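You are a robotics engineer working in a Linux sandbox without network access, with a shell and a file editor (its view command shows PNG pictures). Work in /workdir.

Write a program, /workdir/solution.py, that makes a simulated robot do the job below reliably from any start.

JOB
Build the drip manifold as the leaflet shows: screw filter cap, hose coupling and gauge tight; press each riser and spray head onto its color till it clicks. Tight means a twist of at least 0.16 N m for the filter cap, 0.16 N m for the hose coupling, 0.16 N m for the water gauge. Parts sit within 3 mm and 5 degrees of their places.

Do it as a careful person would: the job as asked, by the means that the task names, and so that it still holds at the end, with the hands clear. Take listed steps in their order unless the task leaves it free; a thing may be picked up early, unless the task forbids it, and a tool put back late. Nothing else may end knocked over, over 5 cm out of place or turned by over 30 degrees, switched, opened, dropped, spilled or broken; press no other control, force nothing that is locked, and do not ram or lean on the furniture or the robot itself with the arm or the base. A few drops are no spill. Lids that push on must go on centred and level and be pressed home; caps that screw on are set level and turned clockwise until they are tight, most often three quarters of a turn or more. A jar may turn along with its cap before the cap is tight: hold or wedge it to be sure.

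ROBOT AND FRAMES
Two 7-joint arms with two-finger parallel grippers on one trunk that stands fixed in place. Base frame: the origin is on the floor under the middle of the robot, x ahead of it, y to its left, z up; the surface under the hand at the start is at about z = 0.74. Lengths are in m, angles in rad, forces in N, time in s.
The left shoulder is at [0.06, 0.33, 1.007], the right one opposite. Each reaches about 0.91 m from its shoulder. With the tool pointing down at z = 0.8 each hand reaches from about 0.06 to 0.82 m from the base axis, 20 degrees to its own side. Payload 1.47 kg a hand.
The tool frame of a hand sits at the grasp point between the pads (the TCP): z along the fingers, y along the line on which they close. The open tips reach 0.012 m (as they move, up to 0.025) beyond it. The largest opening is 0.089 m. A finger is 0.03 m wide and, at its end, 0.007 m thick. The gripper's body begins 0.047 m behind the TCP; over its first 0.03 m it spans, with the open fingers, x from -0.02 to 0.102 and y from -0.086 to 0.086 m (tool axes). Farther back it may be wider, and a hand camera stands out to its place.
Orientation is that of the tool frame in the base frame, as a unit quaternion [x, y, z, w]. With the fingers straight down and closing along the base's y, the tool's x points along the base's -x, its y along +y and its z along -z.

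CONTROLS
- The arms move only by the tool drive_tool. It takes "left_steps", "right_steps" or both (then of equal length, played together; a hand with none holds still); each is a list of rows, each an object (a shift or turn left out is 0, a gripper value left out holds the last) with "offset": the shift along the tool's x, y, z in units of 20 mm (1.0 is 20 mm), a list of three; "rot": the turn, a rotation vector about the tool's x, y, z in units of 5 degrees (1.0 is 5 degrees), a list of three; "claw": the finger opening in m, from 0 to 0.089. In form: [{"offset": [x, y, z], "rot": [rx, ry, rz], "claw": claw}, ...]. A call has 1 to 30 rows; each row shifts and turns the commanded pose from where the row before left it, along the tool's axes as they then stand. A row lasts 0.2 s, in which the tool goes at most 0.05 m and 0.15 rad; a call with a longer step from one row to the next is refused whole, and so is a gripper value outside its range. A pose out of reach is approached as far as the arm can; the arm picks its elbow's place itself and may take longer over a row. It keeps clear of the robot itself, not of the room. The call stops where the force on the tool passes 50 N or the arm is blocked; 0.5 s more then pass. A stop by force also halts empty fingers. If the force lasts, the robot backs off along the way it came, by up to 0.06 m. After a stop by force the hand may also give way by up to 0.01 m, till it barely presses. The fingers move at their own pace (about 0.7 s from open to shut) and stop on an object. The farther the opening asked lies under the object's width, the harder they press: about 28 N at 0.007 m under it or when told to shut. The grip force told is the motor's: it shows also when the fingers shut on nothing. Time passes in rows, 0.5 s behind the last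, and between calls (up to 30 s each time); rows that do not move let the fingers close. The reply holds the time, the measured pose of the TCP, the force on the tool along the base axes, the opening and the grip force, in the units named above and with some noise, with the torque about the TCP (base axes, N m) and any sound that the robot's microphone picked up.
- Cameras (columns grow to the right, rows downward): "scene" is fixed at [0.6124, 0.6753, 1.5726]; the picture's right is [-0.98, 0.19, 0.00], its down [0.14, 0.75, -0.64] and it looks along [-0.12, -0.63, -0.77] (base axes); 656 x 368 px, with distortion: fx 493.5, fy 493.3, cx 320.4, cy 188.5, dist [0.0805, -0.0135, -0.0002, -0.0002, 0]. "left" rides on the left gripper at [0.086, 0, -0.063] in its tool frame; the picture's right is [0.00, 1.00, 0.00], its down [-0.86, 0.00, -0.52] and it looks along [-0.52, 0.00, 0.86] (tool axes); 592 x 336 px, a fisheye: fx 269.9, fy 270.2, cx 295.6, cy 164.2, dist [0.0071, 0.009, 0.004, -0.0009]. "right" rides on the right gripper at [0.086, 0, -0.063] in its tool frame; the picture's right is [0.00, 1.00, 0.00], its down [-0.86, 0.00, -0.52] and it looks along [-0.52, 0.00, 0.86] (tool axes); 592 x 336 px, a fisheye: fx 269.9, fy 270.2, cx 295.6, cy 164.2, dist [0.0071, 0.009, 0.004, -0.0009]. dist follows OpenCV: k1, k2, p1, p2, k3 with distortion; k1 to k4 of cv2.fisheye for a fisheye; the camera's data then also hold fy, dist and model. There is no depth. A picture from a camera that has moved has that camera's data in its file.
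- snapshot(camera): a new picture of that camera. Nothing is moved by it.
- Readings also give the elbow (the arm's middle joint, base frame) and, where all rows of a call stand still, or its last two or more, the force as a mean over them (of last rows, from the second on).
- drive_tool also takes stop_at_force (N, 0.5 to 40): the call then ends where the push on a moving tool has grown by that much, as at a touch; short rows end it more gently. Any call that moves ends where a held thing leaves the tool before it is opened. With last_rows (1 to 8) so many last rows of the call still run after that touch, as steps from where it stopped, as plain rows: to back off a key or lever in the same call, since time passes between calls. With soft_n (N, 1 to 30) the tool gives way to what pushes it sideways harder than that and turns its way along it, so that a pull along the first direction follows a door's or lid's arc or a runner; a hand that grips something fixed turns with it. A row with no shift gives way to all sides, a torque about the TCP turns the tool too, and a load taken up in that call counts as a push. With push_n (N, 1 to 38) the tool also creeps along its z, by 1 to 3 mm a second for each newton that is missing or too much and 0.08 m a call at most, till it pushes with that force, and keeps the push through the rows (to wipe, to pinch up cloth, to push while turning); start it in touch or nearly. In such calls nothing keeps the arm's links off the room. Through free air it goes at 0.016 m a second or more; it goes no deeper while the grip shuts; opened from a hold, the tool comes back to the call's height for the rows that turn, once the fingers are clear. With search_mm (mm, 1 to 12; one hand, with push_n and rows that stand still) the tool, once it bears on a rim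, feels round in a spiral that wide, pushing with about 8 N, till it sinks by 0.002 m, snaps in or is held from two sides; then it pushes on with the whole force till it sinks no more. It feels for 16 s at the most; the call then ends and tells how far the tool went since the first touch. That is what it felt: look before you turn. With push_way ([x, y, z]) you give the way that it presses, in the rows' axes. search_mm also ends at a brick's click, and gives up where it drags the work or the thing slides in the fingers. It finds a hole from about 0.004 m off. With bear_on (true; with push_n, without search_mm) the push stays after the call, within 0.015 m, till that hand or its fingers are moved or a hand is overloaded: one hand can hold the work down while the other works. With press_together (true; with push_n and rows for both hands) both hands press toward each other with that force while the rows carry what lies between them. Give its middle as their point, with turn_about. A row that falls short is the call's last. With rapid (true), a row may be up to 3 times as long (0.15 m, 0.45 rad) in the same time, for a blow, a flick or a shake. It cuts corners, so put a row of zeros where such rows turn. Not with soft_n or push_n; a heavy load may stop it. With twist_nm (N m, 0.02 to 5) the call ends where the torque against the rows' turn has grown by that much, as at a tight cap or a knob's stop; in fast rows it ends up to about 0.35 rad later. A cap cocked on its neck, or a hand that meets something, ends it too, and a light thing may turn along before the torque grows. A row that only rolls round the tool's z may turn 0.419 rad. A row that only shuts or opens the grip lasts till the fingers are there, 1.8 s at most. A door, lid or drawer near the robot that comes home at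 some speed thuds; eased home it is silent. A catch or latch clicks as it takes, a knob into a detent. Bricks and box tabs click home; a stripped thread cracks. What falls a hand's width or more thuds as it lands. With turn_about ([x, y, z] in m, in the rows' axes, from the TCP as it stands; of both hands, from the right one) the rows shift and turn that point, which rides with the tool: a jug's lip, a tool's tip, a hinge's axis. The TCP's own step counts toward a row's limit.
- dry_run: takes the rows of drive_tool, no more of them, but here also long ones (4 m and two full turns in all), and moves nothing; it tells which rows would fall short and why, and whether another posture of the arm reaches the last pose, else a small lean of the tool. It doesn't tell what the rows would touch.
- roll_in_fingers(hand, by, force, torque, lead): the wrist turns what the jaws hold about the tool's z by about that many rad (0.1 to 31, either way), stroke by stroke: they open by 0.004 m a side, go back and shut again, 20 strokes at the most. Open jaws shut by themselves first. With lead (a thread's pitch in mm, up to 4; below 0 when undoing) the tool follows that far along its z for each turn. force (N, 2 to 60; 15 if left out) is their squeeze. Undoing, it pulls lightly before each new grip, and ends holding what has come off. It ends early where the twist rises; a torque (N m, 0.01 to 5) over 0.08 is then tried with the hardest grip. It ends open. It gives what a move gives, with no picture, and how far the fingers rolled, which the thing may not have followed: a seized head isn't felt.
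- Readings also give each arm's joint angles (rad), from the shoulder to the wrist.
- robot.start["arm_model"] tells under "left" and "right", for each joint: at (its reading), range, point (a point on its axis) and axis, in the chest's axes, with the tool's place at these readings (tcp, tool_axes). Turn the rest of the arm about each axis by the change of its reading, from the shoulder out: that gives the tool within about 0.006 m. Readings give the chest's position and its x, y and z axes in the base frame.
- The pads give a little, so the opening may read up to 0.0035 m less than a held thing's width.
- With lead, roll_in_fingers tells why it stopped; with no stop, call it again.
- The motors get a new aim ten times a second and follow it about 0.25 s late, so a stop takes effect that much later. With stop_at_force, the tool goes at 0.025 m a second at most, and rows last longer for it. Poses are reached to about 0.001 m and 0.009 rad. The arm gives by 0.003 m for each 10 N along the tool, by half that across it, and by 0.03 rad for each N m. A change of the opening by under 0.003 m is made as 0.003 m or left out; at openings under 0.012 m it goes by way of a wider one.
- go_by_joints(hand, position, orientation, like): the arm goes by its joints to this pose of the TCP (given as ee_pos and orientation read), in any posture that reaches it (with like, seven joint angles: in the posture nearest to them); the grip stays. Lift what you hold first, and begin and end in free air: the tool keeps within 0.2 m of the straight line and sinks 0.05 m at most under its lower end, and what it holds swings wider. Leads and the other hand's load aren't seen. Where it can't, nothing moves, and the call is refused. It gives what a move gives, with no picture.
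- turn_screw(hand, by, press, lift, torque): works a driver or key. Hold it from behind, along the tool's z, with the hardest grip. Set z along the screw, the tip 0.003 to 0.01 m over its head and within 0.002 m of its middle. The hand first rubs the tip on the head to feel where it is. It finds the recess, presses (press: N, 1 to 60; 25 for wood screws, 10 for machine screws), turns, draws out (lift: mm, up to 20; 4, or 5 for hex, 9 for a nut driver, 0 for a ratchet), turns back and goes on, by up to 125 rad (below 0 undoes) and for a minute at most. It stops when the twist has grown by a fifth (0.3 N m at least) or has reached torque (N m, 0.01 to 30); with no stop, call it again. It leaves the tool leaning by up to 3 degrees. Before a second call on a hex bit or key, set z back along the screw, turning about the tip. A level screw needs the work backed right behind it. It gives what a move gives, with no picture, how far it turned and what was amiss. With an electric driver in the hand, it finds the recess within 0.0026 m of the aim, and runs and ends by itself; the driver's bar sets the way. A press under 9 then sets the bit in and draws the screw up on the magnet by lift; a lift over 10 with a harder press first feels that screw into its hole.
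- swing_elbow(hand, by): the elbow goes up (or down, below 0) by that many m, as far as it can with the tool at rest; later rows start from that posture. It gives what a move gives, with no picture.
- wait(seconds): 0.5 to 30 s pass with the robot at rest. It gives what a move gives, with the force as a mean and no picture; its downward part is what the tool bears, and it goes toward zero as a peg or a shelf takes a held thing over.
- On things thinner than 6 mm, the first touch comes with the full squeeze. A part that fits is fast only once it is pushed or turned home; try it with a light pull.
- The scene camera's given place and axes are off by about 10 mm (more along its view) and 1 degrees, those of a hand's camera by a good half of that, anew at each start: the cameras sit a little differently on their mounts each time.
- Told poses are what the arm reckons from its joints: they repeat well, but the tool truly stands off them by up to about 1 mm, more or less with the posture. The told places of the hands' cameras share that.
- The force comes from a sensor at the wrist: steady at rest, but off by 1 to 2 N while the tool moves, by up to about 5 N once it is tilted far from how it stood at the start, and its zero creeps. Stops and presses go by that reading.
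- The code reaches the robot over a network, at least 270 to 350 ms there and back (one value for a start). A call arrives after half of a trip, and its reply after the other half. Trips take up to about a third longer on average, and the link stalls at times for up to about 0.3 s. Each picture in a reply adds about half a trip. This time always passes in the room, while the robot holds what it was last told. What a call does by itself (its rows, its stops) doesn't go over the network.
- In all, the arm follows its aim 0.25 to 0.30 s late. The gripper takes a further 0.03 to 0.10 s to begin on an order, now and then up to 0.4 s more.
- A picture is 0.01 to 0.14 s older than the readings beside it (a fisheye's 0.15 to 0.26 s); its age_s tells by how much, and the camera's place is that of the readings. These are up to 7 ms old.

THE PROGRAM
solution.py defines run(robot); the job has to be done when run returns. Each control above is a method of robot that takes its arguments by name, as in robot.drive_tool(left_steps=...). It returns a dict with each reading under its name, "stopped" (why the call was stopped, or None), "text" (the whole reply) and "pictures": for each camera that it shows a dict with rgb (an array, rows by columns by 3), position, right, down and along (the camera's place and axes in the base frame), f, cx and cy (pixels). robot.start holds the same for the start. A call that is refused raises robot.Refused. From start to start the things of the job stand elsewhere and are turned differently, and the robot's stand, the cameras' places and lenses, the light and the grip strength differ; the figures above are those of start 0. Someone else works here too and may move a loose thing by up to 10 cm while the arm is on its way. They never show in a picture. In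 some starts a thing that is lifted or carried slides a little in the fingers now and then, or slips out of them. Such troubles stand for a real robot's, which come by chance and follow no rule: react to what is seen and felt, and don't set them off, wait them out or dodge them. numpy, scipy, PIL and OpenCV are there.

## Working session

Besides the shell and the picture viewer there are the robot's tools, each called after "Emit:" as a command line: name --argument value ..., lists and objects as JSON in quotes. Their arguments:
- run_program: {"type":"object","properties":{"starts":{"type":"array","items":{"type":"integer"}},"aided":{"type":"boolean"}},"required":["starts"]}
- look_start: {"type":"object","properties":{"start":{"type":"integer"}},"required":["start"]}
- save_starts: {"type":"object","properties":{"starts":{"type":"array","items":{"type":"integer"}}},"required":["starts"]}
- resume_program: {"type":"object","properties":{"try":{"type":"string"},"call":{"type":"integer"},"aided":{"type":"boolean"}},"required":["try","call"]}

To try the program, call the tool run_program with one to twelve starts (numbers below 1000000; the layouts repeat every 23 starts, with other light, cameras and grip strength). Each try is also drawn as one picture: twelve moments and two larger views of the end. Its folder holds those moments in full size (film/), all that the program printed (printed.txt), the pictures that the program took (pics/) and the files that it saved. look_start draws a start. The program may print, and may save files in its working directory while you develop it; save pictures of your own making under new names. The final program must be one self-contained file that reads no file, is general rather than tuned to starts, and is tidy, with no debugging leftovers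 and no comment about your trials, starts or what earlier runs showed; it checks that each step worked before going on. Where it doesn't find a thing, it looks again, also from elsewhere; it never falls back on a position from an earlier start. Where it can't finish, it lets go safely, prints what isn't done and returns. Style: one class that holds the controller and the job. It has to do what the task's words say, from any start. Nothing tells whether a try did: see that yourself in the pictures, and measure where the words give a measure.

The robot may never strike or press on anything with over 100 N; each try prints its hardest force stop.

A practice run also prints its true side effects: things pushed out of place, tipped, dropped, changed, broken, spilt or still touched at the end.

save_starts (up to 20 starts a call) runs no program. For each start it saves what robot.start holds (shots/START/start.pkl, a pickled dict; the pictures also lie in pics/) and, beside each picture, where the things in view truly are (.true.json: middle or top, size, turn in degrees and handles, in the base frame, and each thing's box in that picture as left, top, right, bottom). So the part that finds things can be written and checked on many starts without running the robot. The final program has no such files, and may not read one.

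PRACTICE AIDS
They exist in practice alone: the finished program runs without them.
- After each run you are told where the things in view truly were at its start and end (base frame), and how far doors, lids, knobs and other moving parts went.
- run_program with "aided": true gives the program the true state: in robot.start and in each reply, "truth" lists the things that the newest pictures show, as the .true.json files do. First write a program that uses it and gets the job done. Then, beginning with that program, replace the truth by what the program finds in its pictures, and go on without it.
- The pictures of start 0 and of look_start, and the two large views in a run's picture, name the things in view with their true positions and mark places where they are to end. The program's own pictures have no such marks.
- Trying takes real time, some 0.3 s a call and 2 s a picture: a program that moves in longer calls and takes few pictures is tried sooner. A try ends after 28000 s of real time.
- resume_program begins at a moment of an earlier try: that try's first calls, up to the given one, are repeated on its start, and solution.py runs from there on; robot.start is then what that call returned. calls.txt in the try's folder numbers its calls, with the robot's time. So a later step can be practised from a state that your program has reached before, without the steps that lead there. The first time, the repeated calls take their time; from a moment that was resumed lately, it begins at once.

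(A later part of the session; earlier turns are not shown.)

```bash
cd /workdir && wc -l src/*.py && cat mk.sh && cat src/f_job.py
```

```text
  208 src/a_geometry.py
  186 src/b2_parts.py
   82 src/b_shapes.py
  275 src/c_vision.py
  266 src/d_finding.py
  407 src/e_motion.py
  460 src/f_job.py
 1884 total
#!/bin/bash
# mk.sh [final | RUN CALL]
cd /workdir
cat src/a_geometry.py src/b_shapes.py src/b2_parts.py src/c_vision.py src/d_finding.py src/e_motion.py src/f_job.py > core.py
if [ "$1" = final ]; then cp core.py solution.py; else
 { cat core.py; if [ -n "$1" ]; then echo "RESUME,CALL='$(ls -d /workdir/runs/$1*|head -1)',$2"; else echo "RESUME=None"; fi; cat dev/debug.py; [ -n "$3" ] && cat dev/$3.py; } > solution.py; fi
python3 -m py_compile solution.py && wc -l core.py

    # ------------------------------------------------------------ picking a part up

    def plans(self, part, maps, places):
        """For each hand: the holds, the ways to pick the part at the places, and the cost of setting it on."""
        holds, cost = holds_for(part, places[0])
        opening, seat = part.width + 11, self.over_port(part, part.seat)[None]
        for hand in HANDS:
            picks = self.grasps(hand, maps, places, holds, opening, 65, 15 if abs(places[0, 2, 2]) > 0.9 else 180)
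            sets = self.grasps(hand, maps, seat, holds, part.width + 9, part.rim - part.seat + 25)
            yield Record(hand=hand, holds=holds, picks=picks, cost=picks.cost + cost, onward=sets.cost,
                         width=part.width, opening=opening)

    def makeshifts(self, part, maps):
        """Like plans, but for a part in a tight spot; they lead only to a better place.

        They have less room to spare, and may leave it to the closing fingers to turn the part square.
        """
        maps, middle = tightened(maps), middle_of(part, part.at)
        for width, holds, cost in makeshift_holds(part):
            for skew, spare in ((0, 7), (-12, 10), (12, 10)):
                turned = pose(middle) @ about(Z, skew) @ pose(-middle) @ part.at
                for hand in HANDS:
                    picks = self.grasps(hand, maps, turned[None], holds, width + spare, 65, 10)
                    yield Record(hand=hand, holds=holds, picks=picks, cost=picks.cost + cost + spare,
                                 onward=np.full(picks.cost.shape, np.inf), width=width, opening=width + spare)

    def choose_pick(self, part):
        """The best way to pick the part, if any; one that cannot go on to its port counts as a long detour."""
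        for clutter in (True, False):
            maps = self.relief(part, clutter)
            for plans in (self.plans(part, maps, part.at[None]), self.makeshifts(part, maps)):
                merit, k, plan = best_of((-cost, k, plan) for plan in plans
                                         for k, cost in enumerate((plan.cost + np.minimum(plan.onward, 7))[0]))
                if np.isfinite(merit):
                    return Record(part=part, hand=plan.hand, width=plan.width, opening=plan.opening, clutter=clutter,
                                  hold=plan.holds[k], tool=plan.picks.tools[0, k], joints=plan.picks.joints[0, k],
                                  direct=plan.onward[0, k] < 7 and floor_under(part, part.at) < 30)
        return None

    def drag_out(self, part):
        """Draw a part that lies in too tight a spot toward the open table, under the shut fingertips."""
        maps, (touching, leaning), options = self.relief(part), touching_poses(), []
        line = apply(part.at, np.outer(np.linspace(0.2, 0.8, 4) * part.top, Z))
        tools, leaning = (pose(line + part.radius * Z)[:, None] @ touching).reshape(-1, 4, 4), np.tile(leaning, 4)
        for way in about(Z, np.arange(0, 360, 20))[:, :3, 0]:
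            shifts = pose(np.outer((0, 12, 24, 36), way))
            rows, columns = cells_of(apply(shifts, line))
            merit = np.mean([maps[margin][rows, columns] == 0 for margin in (0, 2, 6, 16)])
            merit += grown(self.table, -24)[rows // 2, columns // 2].mean() + 0.1 * abs(way @ part.at[:3, 2])
            for hand in HANDS:
                joints, cost = self.choices(hand, tightened(maps), shifts[:, None] @ tools, 0, 45)
                cost = cost.max(0) + leaning
                options.append((40 * merit - cost.min(), hand, tools[cost.argmin()], joints[0, cost.argmin()], way))
        merit, hand, tool, joints, way = best_of(options)
        part.state, self.close_ups = 'lost', []
        if not np.isfinite(merit) or abs(part.at[2, 2]) > 0.5:
            raise RuntimeError(f'there is no room to grasp the {part.name}')
        self.make_way_for(hand)
        self.travel(hand, maps, raised(tool, 45), joints, 0)
        self.move(hand, raised(tool, 6))
        if self.move(hand, raised(tool, -6), step=1.5, stop_at_force=3):
            bias, path = self.force(hand)[2], divided([self.tool(hand), pose(36 * way) @ self.tool(hand)], 3)
            self.drive(hand, [{}] * 3 + rows_along(path), push_n=4 + max(bias, 0), push_way=(-tool[2, :3]).tolist())
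        self.lift(hand, 45)

    def sight(self, part, hand):
        """Look at the part from close by; the picture, if the part lay as expected.

        Where the close-ups of one place differ on which way round it lies, all of them together decide.
        """
        picture, expected, others = self.snapshot(hand), part.at, self.things(part)
        score, at = confirm(part, expected, picture, others)
        in_place = score > FAINT and length(middle_of(part, at) - middle_of(part, expected)) < 12
        self.close_ups = self.close_ups[-4:] + [picture] if in_place else []
        if len(self.close_ups) > 1 and at[:3, 2] @ expected[:3, 2] < 0.96:
            kept, turned = (settle(part, way, self.close_ups, others) for way in (expected, at))
            at = right_way_up(part, turned[1] if turned[0] > kept[0] + 0.01 else kept[1], self.close_ups, others)
        unmoved = length(middle_of(part, at) - middle_of(part, expected)) < 7 and at[:3, 2] @ expected[:3, 2] > 0.96
        if score < (FAINT if unmoved else FOUND):
            read_paints(picture, moved(self.assembly(), self.manifold) + self.fixtures)
            part.state = 'lost'
            if self.spot(part, [picture], SURE):
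                self.review([picture])
            raise RuntimeError(f'the {part.name} is not where it was')
        part.at = headed_like(expected, at) if unmoved else at
        return picture if unmoved else None

    def take_hold(self, way):
        """Shut the fingers, and draw back unless they find the width that is due."""
        if self.grip(way.hand, 0) or not -3 < self.opening(way.hand) - way.width < 3.5:
            self.grip(way.hand, way.opening)
            self.lift(way.hand, 50)
            raise RuntimeError(f'the fingers missed the {way.part.name}')

    def pick(self, part):
        """Come down on the part, looking twice on the way, and lift it; or hold off if it has been moved."""
        way = self.choose_pick(part)
        if way is None:
            return self.drag_out(part)
        hand, grasp = way.hand, inverse(part.at) @ way.tool
        self.make_way_for(hand)
        self.travel(hand, self.relief(clutter=way.clutter), raised(way.tool, 65), way.joints, way.opening)
        for height in (24, 0):
            picture = self.sight(part, hand)
            if picture is None:
                return self.lift(hand, 0 if height else 40)
            if self.move(hand, raised(part.at @ grasp, height), picture.tool, step=10, stop_at_force=5):
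                self.lift(hand, 50)
                raise RuntimeError(f'the fingers met something beside the {part.name}')
        self.close_ups = []
        self.take_hold(way)
        way.hold, way.opening = inverse(self.snapshot(hand).tool) @ part.at @ grasp @ way.hold, way.width + 6
        self.held, part.state, part.known = way, 'held', True
        self.lift(hand, 30)

    def check_hold(self, picture):
        """Follow the part if it has slid; one that has slid far is to be put down and taken anew.

        The camera sees that well only across its line of sight, so both ways that look alike are tried.
        """
        part, hold = self.held.part, self.held.hold
        sight = unit(middle_of(part, hold) - place_of(CAMERA))
        across, ends = np.cross(Y, sight), np.outer((0, part.top), Z)
        ways = np.array([3 * across, Y, 0.3 * sight])
        score, seen = refit_hold(part, hold, picture, ways)
        for by in (-8, 8, 14):
            other_score, other = refit_hold(part, pose(by * Z) @ hold, picture, ways)
            if other_score > max(score + 0.15, FOUND):
                score, seen = other_score, other
        shift = (middle_of(part, seen) - middle_of(part, hold)) * (score > 0.3)
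        if score > 0.3 and np.abs((apply(seen, ends) - apply(hold, ends)) @ across).max() > 1.3:
            slide = shift @ across
            sideways, deeper = (refit_hold(part, pose(way * slide / (way @ across)) @ hold, picture,
                                           np.array([way, Y, 0.5 * sight])) for way in (X, Z))
            self.held.hold = deeper[1] if deeper[0] > sideways[0] + 0.05 * (slide < 0) else sideways[1]
            self.held.direct = abs(slide) < 3.5
        else:
            self.held.hold = pose(shift * Y) @ hold

    def choose_place(self, maps):
        """Where to put the held part so that it can be taken to its port; the hand's pose and joints there."""
        held, part = self.held, self.held.part
        spots = pose(free_places(self.table, maps, 0.5 * part.top + 32, self.on_bench(part.port, -130, 0)))
        rests = [rest for rest in part.rests if floor_under(part, rest) < 1 and rest[2, 2] > -0.9]
        if part.at[2, 2] < -0.9:
            rests.append(resting(part.piece, 108))
        groups, options = [part.at[None]], []
        if len(spots):
            groups += [(spots[:, None] @ spins_of(rest, 30)).reshape(-1, 4, 4) for rest in rests]
        for places in groups:
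            puts = [self.grasps(held.hand, maps, raised(places, drop), held.hold[None], held.opening, 60, 10)
                    for drop in (2, 9, 20)]
            if any(np.isfinite(put.cost).any() for put in puts):
                onward = np.min([(plan.cost + plan.onward).min(1) for plan in self.plans(part, maps, places)], 0)
                for put, extra in zip(puts, (0, 10, 25)):
                    cost = put.cost[:, 0] + np.minimum(onward, 30) + extra + 20 * (places is groups[0])
                    options += zip(-cost, places, put.tools[:, 0], put.joints[:, 0])
        if not options:
            raise RuntimeError(f'there is no room to put the {part.name} down')
        return best_of(options)[1:]

    def put_down(self):
        """Put the held part on the table, to take it in a better hold."""
        maps, hand = self.relief(), self.held.hand
        place, tool, joints = self.choose_place(maps)
        self.travel(hand, maps, raised(tool, 60), joints)
        self.move(hand, raised(tool, 10))
        self.move(hand, raised(tool, -10), step=3, stop_at_force=3)
        self.release('loose', place, 60)

    def empty(self, hand, part):
        """Open the hand just above a free place, in case the part is caught in it."""
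        maps = self.relief()
        spots = free_places(self.table, maps, 90, self.on_bench(0, -110, 0))
        way = self.grasps(hand, maps, pose(spots + 30 * Z), POINTING_DOWN[None], OPEN, 60)
        if not np.isfinite(way.cost).any():
            raise RuntimeError(f'there is no room to empty the {hand} hand')
        k = way.cost.argmin()
        self.make_way_for(hand)
        self.travel(hand, maps, raised(way.tools[k, 0], 60), way.joints[k, 0])
        self.move(hand, way.tools[k, 0], step=5, stop_at_force=3)
        self.grip(hand, OPEN)
        self.lift(hand, 60)
        part.at = pose(spots[k])

    def find_again(self, part):
        """Find a lost part; one that slipped may also have lodged between the fingers."""
        hand, self.fumbled = self.fumbled, None
        if hand:
            self.lift(hand, 40)
            if self.opening(hand) < 2 and self.look_for(part):
                return
            self.empty(hand, part)
        if not self.look_for(part):
            raise RuntimeError(f'the {part.name} is nowhere to be seen')

    def release(self, state, at, rise):
        held, self.held = self.held, None
        held.part.state, held.part.at = state, at
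        self.grip(held.hand, held.opening)
        self.lift(held.hand, rise)

    # ------------------------------------------------------------ setting a part on its port

    def foot(self):
        return place_of(self.tool(self.held.hand) @ self.held.hold)

    def set_on(self, part):
        """Carry the held part over its port, aim by the camera, lower it into its seat and let go."""
        held, hand = self.held, self.held.hand
        maps, rise = self.relief(), part.rim - part.seat + 25
        way = self.grasps(hand, maps, self.over_port(part, part.seat)[None], held.hold[None], held.opening, rise)
        if not held.direct or not np.isfinite(way.cost[0, 0]):
            return self.put_down()
        self.travel(hand, maps, raised(way.tools[0, 0], rise), way.joints[0, 0])
        for offset in np.vstack([0 * X, 1.7 * about(Z, np.array([0, 180, 60, 240, 120, 300]))[:, :3, 0]]):
            for height in (5, 3.5) if not offset.any() else (4,):
                picture = self.snapshot(hand)
                self.check_hold(picture)
                if not self.check_manifold(picture) or not held.direct:
                    return
                place = place_of(self.over_port(part, part.rim + height)) + offset
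                goal = stood_on(picture.tool @ held.hold, place) @ inverse(held.hold)
                if gap(goal, picture.tool)[1] > 8:
                    return
                touched = self.move(hand, goal, picture.tool, step=8, stop_at_force=4)
                if touched:
                    break
            if not touched and self.sink(part):
                return self.release('set', self.over_port(part, max(self.foot()[2], part.home)), 55)
            self.lift(hand, max(part.rim - self.foot()[2], 0) + 20)
        self.lift(hand, 20)
        held.direct = False
        if part.piece is CAP:
            # Its two ends look alike, so it is likely the wrong way round.
            held.hold, part.at = end_for_end(part, held.hold), end_for_end(part, part.at)
        raise RuntimeError(f'the {part.name} does not go onto its port')

    def sink(self, part):
        """Push the held part into its seat, harder once it has entered; tell whether it went in and not beside it.

        A spray head that does not bear the push has missed its riser.
        """
        hand = self.held.hand
        bias, self.clicked = self.force(hand)[2], False
        self.push_down(hand, 5, bias)
        for force, entered in part.pushes:
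            if not self.clicked and part.home + 3 < self.foot()[2] < part.rim + entered:
                self.push_down(hand, force, bias)
        match, manifold = self.manifold_in(self.snapshot(hand))
        foot = place_of(inverse(manifold) @ pose(self.foot())) - part.port * X
        astray = length(foot[:2]) > 4 and match > self.poorest_match
        slack = 'head' in part.name and self.force(hand)[2] - bias < 7
        return part.home - 6 < foot[2] < part.taken and (self.clicked or not (astray or slack))

    def inspect(self, part, hand):
        """Make sure from above that the part stands on its port."""
        picture = self.snapshot(hand)
        if not self.check_manifold(picture):
            raise RuntimeError('the manifold has moved')
        score, at = settle(part, part.at, [picture], self.things(part), (4, 2, 2), 2.0)
        if score < 0.3 or length(place_of(at) - place_of(part.at)) > 6:
            part.state = 'lost'
            raise RuntimeError(f'the {part.name} is not on its port')
        if right_way_up(part, at, [picture], self.things(part))[2, 2] < 0:
            part.state, part.at = 'loose', end_for_end(part, self.over_port(part, part.rim))
            raise RuntimeError(f'the {part.name} is upside down')
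        return picture

    # ------------------------------------------------------------ making a part fast

    def press(self, part):
        """Press the part home with the shut fingertips; if they sink too far, it is not there.

        A click between two calls goes unheard, so a part that bears the full force at its home depth is fast as well.
        """
        maps, (tools, leaning) = self.relief(part), touching_poses()

        def over_top(foot):
            return pose(place_of(self.over_port(part, foot + part.top))) @ tools

        options = []
        for hand in HANDS:
            joints, cost = self.choices(hand, maps, over_top(part.home), 0, 45)
            cost += leaning + (gap(self.tool(hand), part.at)[0] > 200)
            options.append((cost.min(), hand, cost.argmin(), joints[cost.argmin()]))
        cost, hand, k, joints = min(options, key=lambda option: option[0])
        if not np.isfinite(cost):
            raise RuntimeError(f'there is no room to press the {part.name}')
        self.make_way_for(hand)
        self.travel(hand, self.relief(), over_top(part.home + 45)[k], joints, 40)
        picture = self.inspect(part, hand)
        self.grip(hand, 0)
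        idle = self.force(hand)
        self.move(hand, over_top(part.at[2, 3] + 3)[k], picture.tool, step=10, stop_at_force=4)
        level = over_top(part.home + 3)[k, 2, 3]
        depth, load = self.bear_down(hand, idle, level)
        if self.tool(hand)[2, 3] < level - 10:
            part.state = 'lost'
        elif self.tool(hand)[2, 3] < level and (self.clicked or load > 30):
            part.state = 'done'
        self.lift(hand, 35 + depth)
        if part.state != 'done':
            raise RuntimeError(f'the {part.name} has not clicked')

    def bear_down(self, hand, idle, level):
        """Press in small steps till it has clicked below the level; tell how deep the aim went, and the peak load.

        The arm bends under the load, so its aim is steered against any sideways drift or force.
        """
        start, aim, load = self.tool(hand), np.zeros(3), 0
        while load < 42 and aim[2] > -50 and not (self.clicked and self.tool(hand)[2, 3] < level):
            step = 3 if load < 28 else 1.5
            stray = place_of(self.tool(hand) - start) - 0.25 * (self.force(hand) - idle) * (load > 2)
            aside = (aim - 0.8 * stray) * (1 + step / max(-aim[2], 9) * (load > 2))
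            last, aim = aim, np.append(aside[:2], aim[2] - step)
            if self.drive(hand, rows_along(pose([last, aim]) @ start) + [{}]):
                break
            load = max(load, (self.force(hand) - idle)[2])
        return -aim[2], load

    def choose_stroke(self, part):
        """The hand, hold, first pose and angle of the longest easy clockwise stroke round the part."""
        maps, options = self.relief(part), []
        spins = about(Z, -np.arange(0, 720, 10))
        for hand in HANDS:
            for slant in (0, -15, 15, -30, 30):
                hold = turning_hold(part, slant)
                tools = self.over_port(part, part.home) @ spins @ inverse(hold)
                joints, cost = self.choices(hand, maps, tools[:36], part.width + 9, part.seat - part.home + 25)
                joints, fine = np.tile(joints, (2, 1)), np.tile((cost < 5) & (np.abs(joints[:, 6]) < 2.7), 2)
                links = fine[:-1] & fine[1:] & (np.abs(np.diff(joints[:, 6])) < 0.6)
                runs = [np.append(links[first:first + 30], False).argmin() for first in range(36)]
                first = np.argmax(runs)
                options.append((runs[first] - abs(slant) / 8, runs[first], Record(
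                    part=part, hand=hand, width=part.width, opening=part.width + 9, hold=hold, direct=True,
                    spin=spins[first], joints=joints[first], angle=np.radians(10 * runs[first]))))
        _, steps, stroke = max(options, key=lambda option: option[0] + 100 * (option[1] >= 4))
        if steps < 4:
            raise RuntimeError(f'there is no room to turn the {part.name}')
        return stroke

    def turn(self, stroke, angle, **options):
        """Turn the hand clockwise round the part's axis; tell how far it went and if it was stopped."""
        count = int(abs(angle) / (0.3 if stroke.hold[2, 2] < -0.999 else 0.14)) + 1
        before = self.tool(stroke.hand)
        move = stroke.hold @ pose(turn=-angle / count * Z) @ inverse(stroke.hold)
        stopped = self.drive(stroke.hand, rows_along(np.array([np.eye(4), move])) * count, **options)
        went = -turn_of(self.tool(stroke.hand) @ inverse(before))[2]
        return (went + 0.3) % TURN - 0.3 if stopped else angle, stopped

    def wind(self, part, stroke, resisting):
        """One stroke with the part gripped, in small steps once it resists; the angle, and if it still resists."""
        hand, went = stroke.hand, 0.0
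        self.lift(hand, -part.pitch * stroke.angle / TURN)
        if not resisting:
            went, resisting = self.turn(stroke, stroke.angle, twist_nm=0.08)
        while resisting and went < stroke.angle and self.twist(hand) - stroke.idle < TIGHT + 0.03:
            went += self.turn(stroke, 0.06)[0]
            resisting = self.twist(hand) - stroke.idle > 0.04 or went < 0.3
        return went, resisting

    def screw(self, part):
        """Turn the part down stroke by stroke till it is tight; take it off again if it jams or never takes."""
        stroke = self.choose_stroke(part)
        hand = stroke.hand

        def first_pose(foot):
            return self.over_port(part, foot) @ stroke.spin @ inverse(stroke.hold)

        self.make_way_for(hand)
        self.travel(hand, self.relief(), first_pose(part.seat + 25), stroke.joints, stroke.opening)
        picture = self.inspect(part, hand)
        if self.move(hand, first_pose(part.at[2, 3]), picture.tool, step=10, stop_at_force=5):
            self.lift(hand, 30)
            raise RuntimeError(f'the fingers met something beside the {part.name}')
        foot, turns, resisting = min(part.at[2, 3], part.seat), 0.0, False
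        while True:
            stroke.idle = self.twist(hand)
            self.take_hold(stroke)
            went, resisting = self.wind(part, stroke, resisting)
            turns += went / TURN
            part.at = self.over_port(part, max(foot - part.pitch * turns, part.home))
            twist = self.twist(hand)
            self.grip(hand, stroke.opening)
            tight = twist - self.twist(hand) > TIGHT
            if tight or turns > 7:
                break
            self.turn(stroke, -went)
            self.move(hand, first_pose(part.at[2, 3]))
        if not tight or part.at[2, 3] > part.home + 3:
            self.take_off(part, stroke, went)
            raise RuntimeError(f'the {part.name} does not run down its thread')
        part.state = 'done'
        self.lift(hand, 45)

    def take_off(self, part, stroke, angle):
        """Turn the part back and lift it off its port; if the thread holds it, it is well on its way down."""
        self.take_hold(stroke)
        self.turn(stroke, -angle)
        self.held, part.state = stroke, 'held'
        if self.move(stroke.hand, raised(self.tool(stroke.hand), 25), step=2, stop_at_force=3):
            self.release('set', self.over_port(part, part.home + 2), 45)

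    # ------------------------------------------------------------ the job

    def advance(self, part):
        """Do the next step for the part."""
        if part.state == 'lost':
            self.find_again(part)
        elif part.state == 'loose':
            self.pick(part)
        elif part.state == 'held':
            self.set_on(part)
        elif part.pitch:
            self.screw(part)
        elif part.seat > part.home:
            self.press(part)
        else:
            self.inspect(part, min(HANDS, key=lambda hand: gap(self.tool(hand), part.at)[0]))
            part.state = 'done'

    def attempt(self, step, *arguments):
        """Try a step; tell whether it went through."""
        try:
            step(*arguments)
        except (RuntimeError, ValueError, self.robot.Refused) as setback:
            print(f'Setback: {setback}.')
            return False
        return True

    def fit(self, part):
        """Work on the part till it is fast, or for as long as there is hope; tell whether it is fast."""
        steps = self.setbacks = 0
        while part.state != 'done' and steps + 3 * self.setbacks < 80:
            steps += 1
            self.setbacks += not self.attempt(self.advance, part)
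        return part.state == 'done'

    def let_go(self):
        """Lower the held part onto whatever is under it, and open the fingers."""
        self.move(self.held.hand, raised(self.tool(self.held.hand), -400), step=5, stop_at_force=3)
        self.release('lost', None, 80)

    def build(self):
        """Fit the parts in their order as far as that goes, get the hands clear and tell how it stands."""
        if self.attempt(self.survey):
            all(self.fit(part) for part in self.parts)
        for step in (self.put_down, self.let_go):
            if self.held:
                self.attempt(step)
        for hand in HANDS if self.manifold is not None else ():
            self.attempt(self.park, hand)
        left = [part.name for part in self.parts if part.state != 'done']
        print('Not done: ' + ', '.join(left) + '.' if left else 'The manifold is built.')


def run(robot):
    Assembler(robot).build()
```

```bash
cd /workdir && cat src/b2_parts.py
```

```text
# ---------------------------------------------------------------- the kit

COLOURS = ('red', 'yellow', 'green', 'blue')
INLET, HOUSING, GAUGE_PORT = -150, -85, -15
SOCKETS = dict(zip(COLOURS, (40, 77, 114, 151)))
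RISER_LENGTHS = dict(zip(COLOURS, (66, 81, 96, 111)))
RISER_FOOT = 50
MANIFOLD = [
    box((-179.6, -44.8, 0), (179.6, 44.8, 18), 'board'),
    lathe((-169, 0, 'grey'), (-169, 15.5, 'grey'), (-134.5, 15.5, 'grey'), (-134.5, 13.5, 'grey'),
          (164.5, 13.5, 'grey'), (164.5, 15.7, 'grey'), (174.5, 15.7, 'grey'), (174.5, 0),
          at=pose(31.4 * Z) @ about(Y, 90)),
    lathe((31, 14, 'grey'), (60, 14, 'grey'), (60, 9.7, 'grey'), (72, 9.7, 'grey'), (72, 0),
          at=pose(INLET * X)),
    lathe((18, 20.9, 'black'), (69, 20.9, 'black'), (69, 16, 'black'), (79.5, 16, 'black'), (79.5, 0),
          at=pose(HOUSING * X)),
    lathe((31, 10.8, 'grey'), (64, 10.8, 'grey'), (64, 0), at=pose(GAUGE_PORT * X)),
    *(box((x - 15.6, -42, 18), (x + 15.6, -22.2, 18.3), colour) for colour, x in SOCKETS.items()),
    *(lathe((31, 10.3, 'grey'), (56.5, 10.3, colour), (61.1, 10.3, colour), (61.1, 6.3, colour),
            (59.9, 6.3, 'grey'), (RISER_FOOT, 6.3, 'grey'), (RISER_FOOT, 0), at=pose(x * X))
      for colour, x in SOCKETS.items()),
]
GAUGE_BLOCK = box((-25, -25, 0), (25, 25, 17), 'pale wood')
SCREEN = lathe((0, 0, 'rust'), (0, 11.5, 'unknown'), (1.7, 12.9, 'rust'), (6.7, 12.9, 'unknown'), (21.2, 12.9, 'rust'),
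               (24.8, 12.9, 'unknown'), (39.3, 12.9, 'rust'), (44.3, 12.9, 'unknown'), (46, 11.5, 'rust'), (46, 0))
FAR_SCREEN = lathe((0, 0, 'orange'), (0, 12.9, 'orange'), (6.3, 12.9, 'unknown'), (39.3, 12.9, 'orange'),
                   (44.3, 12.9, 'orange'), (46, 11.5, 'orange'), (46, 0))
CAP = lathe((0, 0, 'dark'), (0, 21.5, 'dark'), (25.4, 21.5, 'dark'), (28, 19.5, 'dark'), (28, 0))
COUPLING = lathe((0, 0, 'brass'), (0, 15, 'brass'), (14, 15, 'brass'), (14, 12.5, 'brass'),
                 (17, 12.5, 'brass'), (17, 8.7, 'brass'), (28.5, 8.7, 'brass'), (28.5, 7.5, 'brass'),
                 (33, 7.5, 'dark'), (35, 7.5, 'brass'), (40, 7.5, 'brass'), (40, 0))
STEM = (0, 0, 'gold'), (0, 5, 'gold'), (11, 5, 'gold'), (11, 8.4, 'gold'), (18, 8.4, 'steel'), (18, 19, 'unknown')
GAUGE = lathe(*STEM, (20, 21, 'unknown'), (36.5, 21, 'slate'), (37.9, 19.2, 'bright'), (37.9, 1.7, 'dark'), (37.9, 0))
FAR_GAUGE = lathe(*STEM, (20, 21, 'unknown'), (38, 19.8, 'white'), (38, 0))
LYING_GAUGE = lathe(*STEM[:-1], (18, 19, 'steel'), (20, 21, 'steel'), (37, 21, 'steel'), (38, 19.8, 'steel'), (38, 0))


def riser_shape(top, colour):
    return lathe((0, 0, 'unknown'), (0, 3.6, 'unknown'), (2.2, 5.6, 'dark'), (12.2, 5.6, colour),
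                 (12.2, 7.9, colour), (13, 8.8, colour), (27.3, 8.8, colour), (28.1, 7.9, colour),
                 (28.1, 6.25, 'dark'), (top - 8.6, 6.25, 'dark'), (top - 8.6, 4, colour),
                 (top - 1.2, 4, colour), (top, 2.8, colour), (top, 0))


def head_shape(colour, groove):
    return lathe((9, 0, 'dark'), (9, 4, 'dark'), (1.5, 4, colour), (0, 5.5, colour), (0, 8.3, colour),
                 (13.4, 8.3, colour), (14.7, 6.7, groove), (14.7, 2.3, 'dark'), (17.5, 2.3, groove),
                 (20.3, 8, colour), (20.8, 8, colour), (20.8, 0))


def resting(piece, tilt, floor=0.0):
    """The piece's pose when it lies at this tilt with its middle over the origin."""
    lying = about(Y, tilt) @ pose(-piece.middle[:3])
    return raised(lying, floor - apply(lying, convex_bits(piece).reshape(-1, 3))[:, 2].min())


def new_part(name, piece, paint, spot, tilts, floor=0.0, pitch=0.0, pushes=(), from_afar=None, lying=None,
             shading=None, marks=(), propped=(), **figures):
    """A part of the kit.

    It rests at one of the tilts (upright on this floor) and is found by a paint round a spot of its axis,
    unless marks give another paint, spot and radius for that tilt. After a fall it may also be propped on a
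    block, at a tilt and a floor. It may look like another piece from afar, or like another piece and paint
    when lying.

    It is gripped over a span of its axis where it has a width, no lower than lowest. It goes onto a port: its
    foot meets the rim, has gone in once below taken, is set down to its seat, and ends at home. On the way it
    gets pushes: each a force, and the height over the rim that the foot has to be under. A spray head stays
    upright only once it is wedged.
    """
    top, radius = piece.profile.max(0)
    return Record(name=name, piece=piece, paint=paint, spot=spot, top=top, radius=radius, pitch=pitch, pushes=pushes,
                  from_afar=from_afar or piece, lying=lying, shading=shading, **figures,
                  marks=[dict(marks).get(tilt, (paint, spot, radius)) for tilt in tilts],
                  rests=np.array([resting(piece, tilt, 0 if tilt else floor) for tilt in tilts]),
                  propped=[resting(piece, *way) for way in propped], state='lost', at=None, known=False)


def kit():
    """The parts, in the leaflet's order."""
    firmly, to_wedge = ((10, 2), (16, -1.5)), ((10, 1), (15, 1), (19, 1))
    parts = [
        new_part('filter screen', SCREEN, 'orange', 45, (0, 90), span=(36, 46), width=25.6, lowest=36.5,
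                 port=HOUSING, rim=80, taken=63, seat=46, home=46, pushes=firmly, from_afar=FAR_SCREEN),
        new_part('filter cap', CAP, 'slate', 27, (0, 90), span=(7, 28), width=44, lowest=6,
                 port=HOUSING, rim=80, taken=80, seat=78, home=70, pitch=2, marks={90: ('dark', 14, 21)}),
        new_part('hose coupling', COUPLING, 'brass', 12, (104, 0, 180), span=(0, 14), width=30, lowest=-7,
                 port=INLET, rim=73, taken=73, seat=71, home=62, pitch=2),
        new_part('water gauge', GAUGE, 'white', 38, (0, 51, 90, 180), span=(21, 38), width=42, lowest=4,
                 port=GAUGE_PORT, rim=64, taken=62, seat=60, home=54, pitch=1.5,
                 from_afar=FAR_GAUGE, lying=(LYING_GAUGE, 'steel'),
                 marks={51: ('steel', 28, 16), 90: ('steel', 28, 16), 180: ('gold', 10, 8)}),
    ]
    near = {colour: 'gold' if colour == 'yellow' else colour for colour in COLOURS}
    for colour, top in RISER_LENGTHS.items():
        parts.append(new_part(colour + ' riser', riser_shape(top, near[colour]), colour, 20,
                              (0, 90 + np.degrees(3.1 / (top - 36))), floor=7,
                              propped=((90, 16.4), (90 + np.degrees(np.arcsin(23.3 / (top - 29))), 0)),
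                              span=(top - 36, top - 9), width=12.5, lowest=30,
                              port=SOCKETS[colour], rim=61.5, taken=56.7, seat=RISER_FOOT + 2, home=RISER_FOOT,
                              pushes=firmly, from_afar=riser_shape(top, colour)))
    for colour, top in RISER_LENGTHS.items():
        rim = RISER_FOOT + top
        parts.append(new_part(colour + ' spray head', head_shape(near[colour], near[colour]), colour, 10,
                              (90, 0, 180), span=(0, 13), width=16.6, lowest=-30,
                              port=SOCKETS[colour], rim=rim, taken=rim + 1, seat=rim - 3.5, home=rim - 9,
                              pushes=to_wedge, from_afar=head_shape(colour, colour),
                              shading=head_shape(colour, 'dark')))
    return parts


def middle_of(part, at):
    return place_of(at @ pose(part.top / 2 * Z))


def end_for_end(part, at):
    return at @ pose(part.top * Z, np.pi * X)


def floor_under(part, at):
    return apply(at, convex_bits(part.piece).reshape(-1, 3))[:, 2].min()


def hold_of(part, slant, along, depth):
    """The part's pose in the tool's axes when the point that far along it lies this deep in the fingers."""
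    inside = pose((fingertip(part.width) - np.asarray(depth))[..., None] * Z)
    return inside @ about(Y, 180 - slant) @ pose(-np.asarray(along)[..., None] * Z)


def pad_corners(part, holds):
    """The corners of the pads in the part's axes."""
    return apply(inverse(holds), grid((-15, 15), (0,), fingertip(part.width) - np.array([0, 30])))


def holds_for(part, rest):
    """The best hold at each slant for the part where it rests like this, and the cost of each."""
    tip, (low, high) = fingertip(part.width), part.span
    lying, floor = abs(rest[2, 2]) < 0.9, floor_under(part, rest)
    choices = grid(np.arange(low - 10, high + 10, 1.0), np.arange(0, 16, 0.5))
    holds, costs = [], []
    for slant in np.outer((-1, 1), np.arange(40, 101, 5)).flat if lying else np.arange(-30, 31, 10):
        trial = hold_of(part, slant, *choices.T)
        line = apply(trial, np.linspace(low, high, 14)[:, None] * Z)
        inside = np.clip(np.minimum(15 - np.abs(line[..., 0]), tip - line[..., 2]) / 5, 0, 1)
        middle = (line * inside[..., None]).sum(1) / (inside.sum(1)[:, None] + 1e-9)
        cost = (4 * (1 - inside.mean(1)) + 0.05 * np.abs(middle[:, 0]) + 0.01 * np.abs(tip - middle[:, 2] - 12)
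                + (0 if lying else abs(slant) / 15))
        pads = pad_corners(part, trial)
        floors = [apply(rest @ about(Z, spin), pads)[..., 2].min(1) for spin in (0, 180)]
        cost[(pads[..., 2].min(1) < part.lowest) | (np.maximum(*floors) < floor + 1.3)] = np.inf
        cost[line[:, -1, 2] < -20] = np.inf
        if cost.min() < 2.5 or not lying:
            holds.append(trial[cost.argmin()])
            costs.append(cost.min())
    return np.array(holds), np.array(costs)


def makeshift_holds(part):
    """Widths, holds and costs of pinches that will do for moving a part: across it, or from end to end.

    A part that stands on its head is best taken askew, so that it can be laid on its side. Pads on a riser's
    shaft must keep off its collar.
    """
    across, ends = about(Y, np.arange(0, 360, 15))[:, None], about(X, (-90, 90))[:, None]
    kinds = [(part.width, across, np.linspace(*part.span, 5)[1:-1])]
    if abs(part.at[2, 2]) < 0.3 and part.top < OPEN - 7:
        kinds.append((part.top, ends, [part.top / 2]))
    if 'riser' in part.name:
        kinds.append((2 * part.radius, across, [part.spot]))
    shift, depth = grid((-13, -9, -5, 0, 5, 9, 13), (3, 5, 7, 11)).T
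    for width, turns, alongs in kinds:
        inside = pose(np.outer(shift, X) + np.outer(fingertip(width) - depth, Z))
        holds = inside[:, None] @ (turns @ pose(-np.outer(alongs, Z))).reshape(-1, 4, 4)
        askew = 20 * np.abs(holds[..., 2, 2] - 0.7) * (part.at[2, 2] < -0.9)
        holds, cost = holds.reshape(-1, 4, 4), ((np.abs(shift) / 8 + 6 / depth)[:, None] + askew).ravel()
        if 'riser' in part.name and width == part.width:
            cost[pad_corners(part, holds)[..., 2].min(1) < part.lowest] = np.inf
        yield width, holds, cost


def turning_hold(part, slant):
    """The deepest hold at this slant that stays above the port, with the axis through the pads."""
    depth, angle = 12, np.radians(slant)
    return hold_of(part, slant, max(part.span[0] - 1, 1) + depth * np.cos(angle) + 15 * abs(np.sin(angle)), depth)
```

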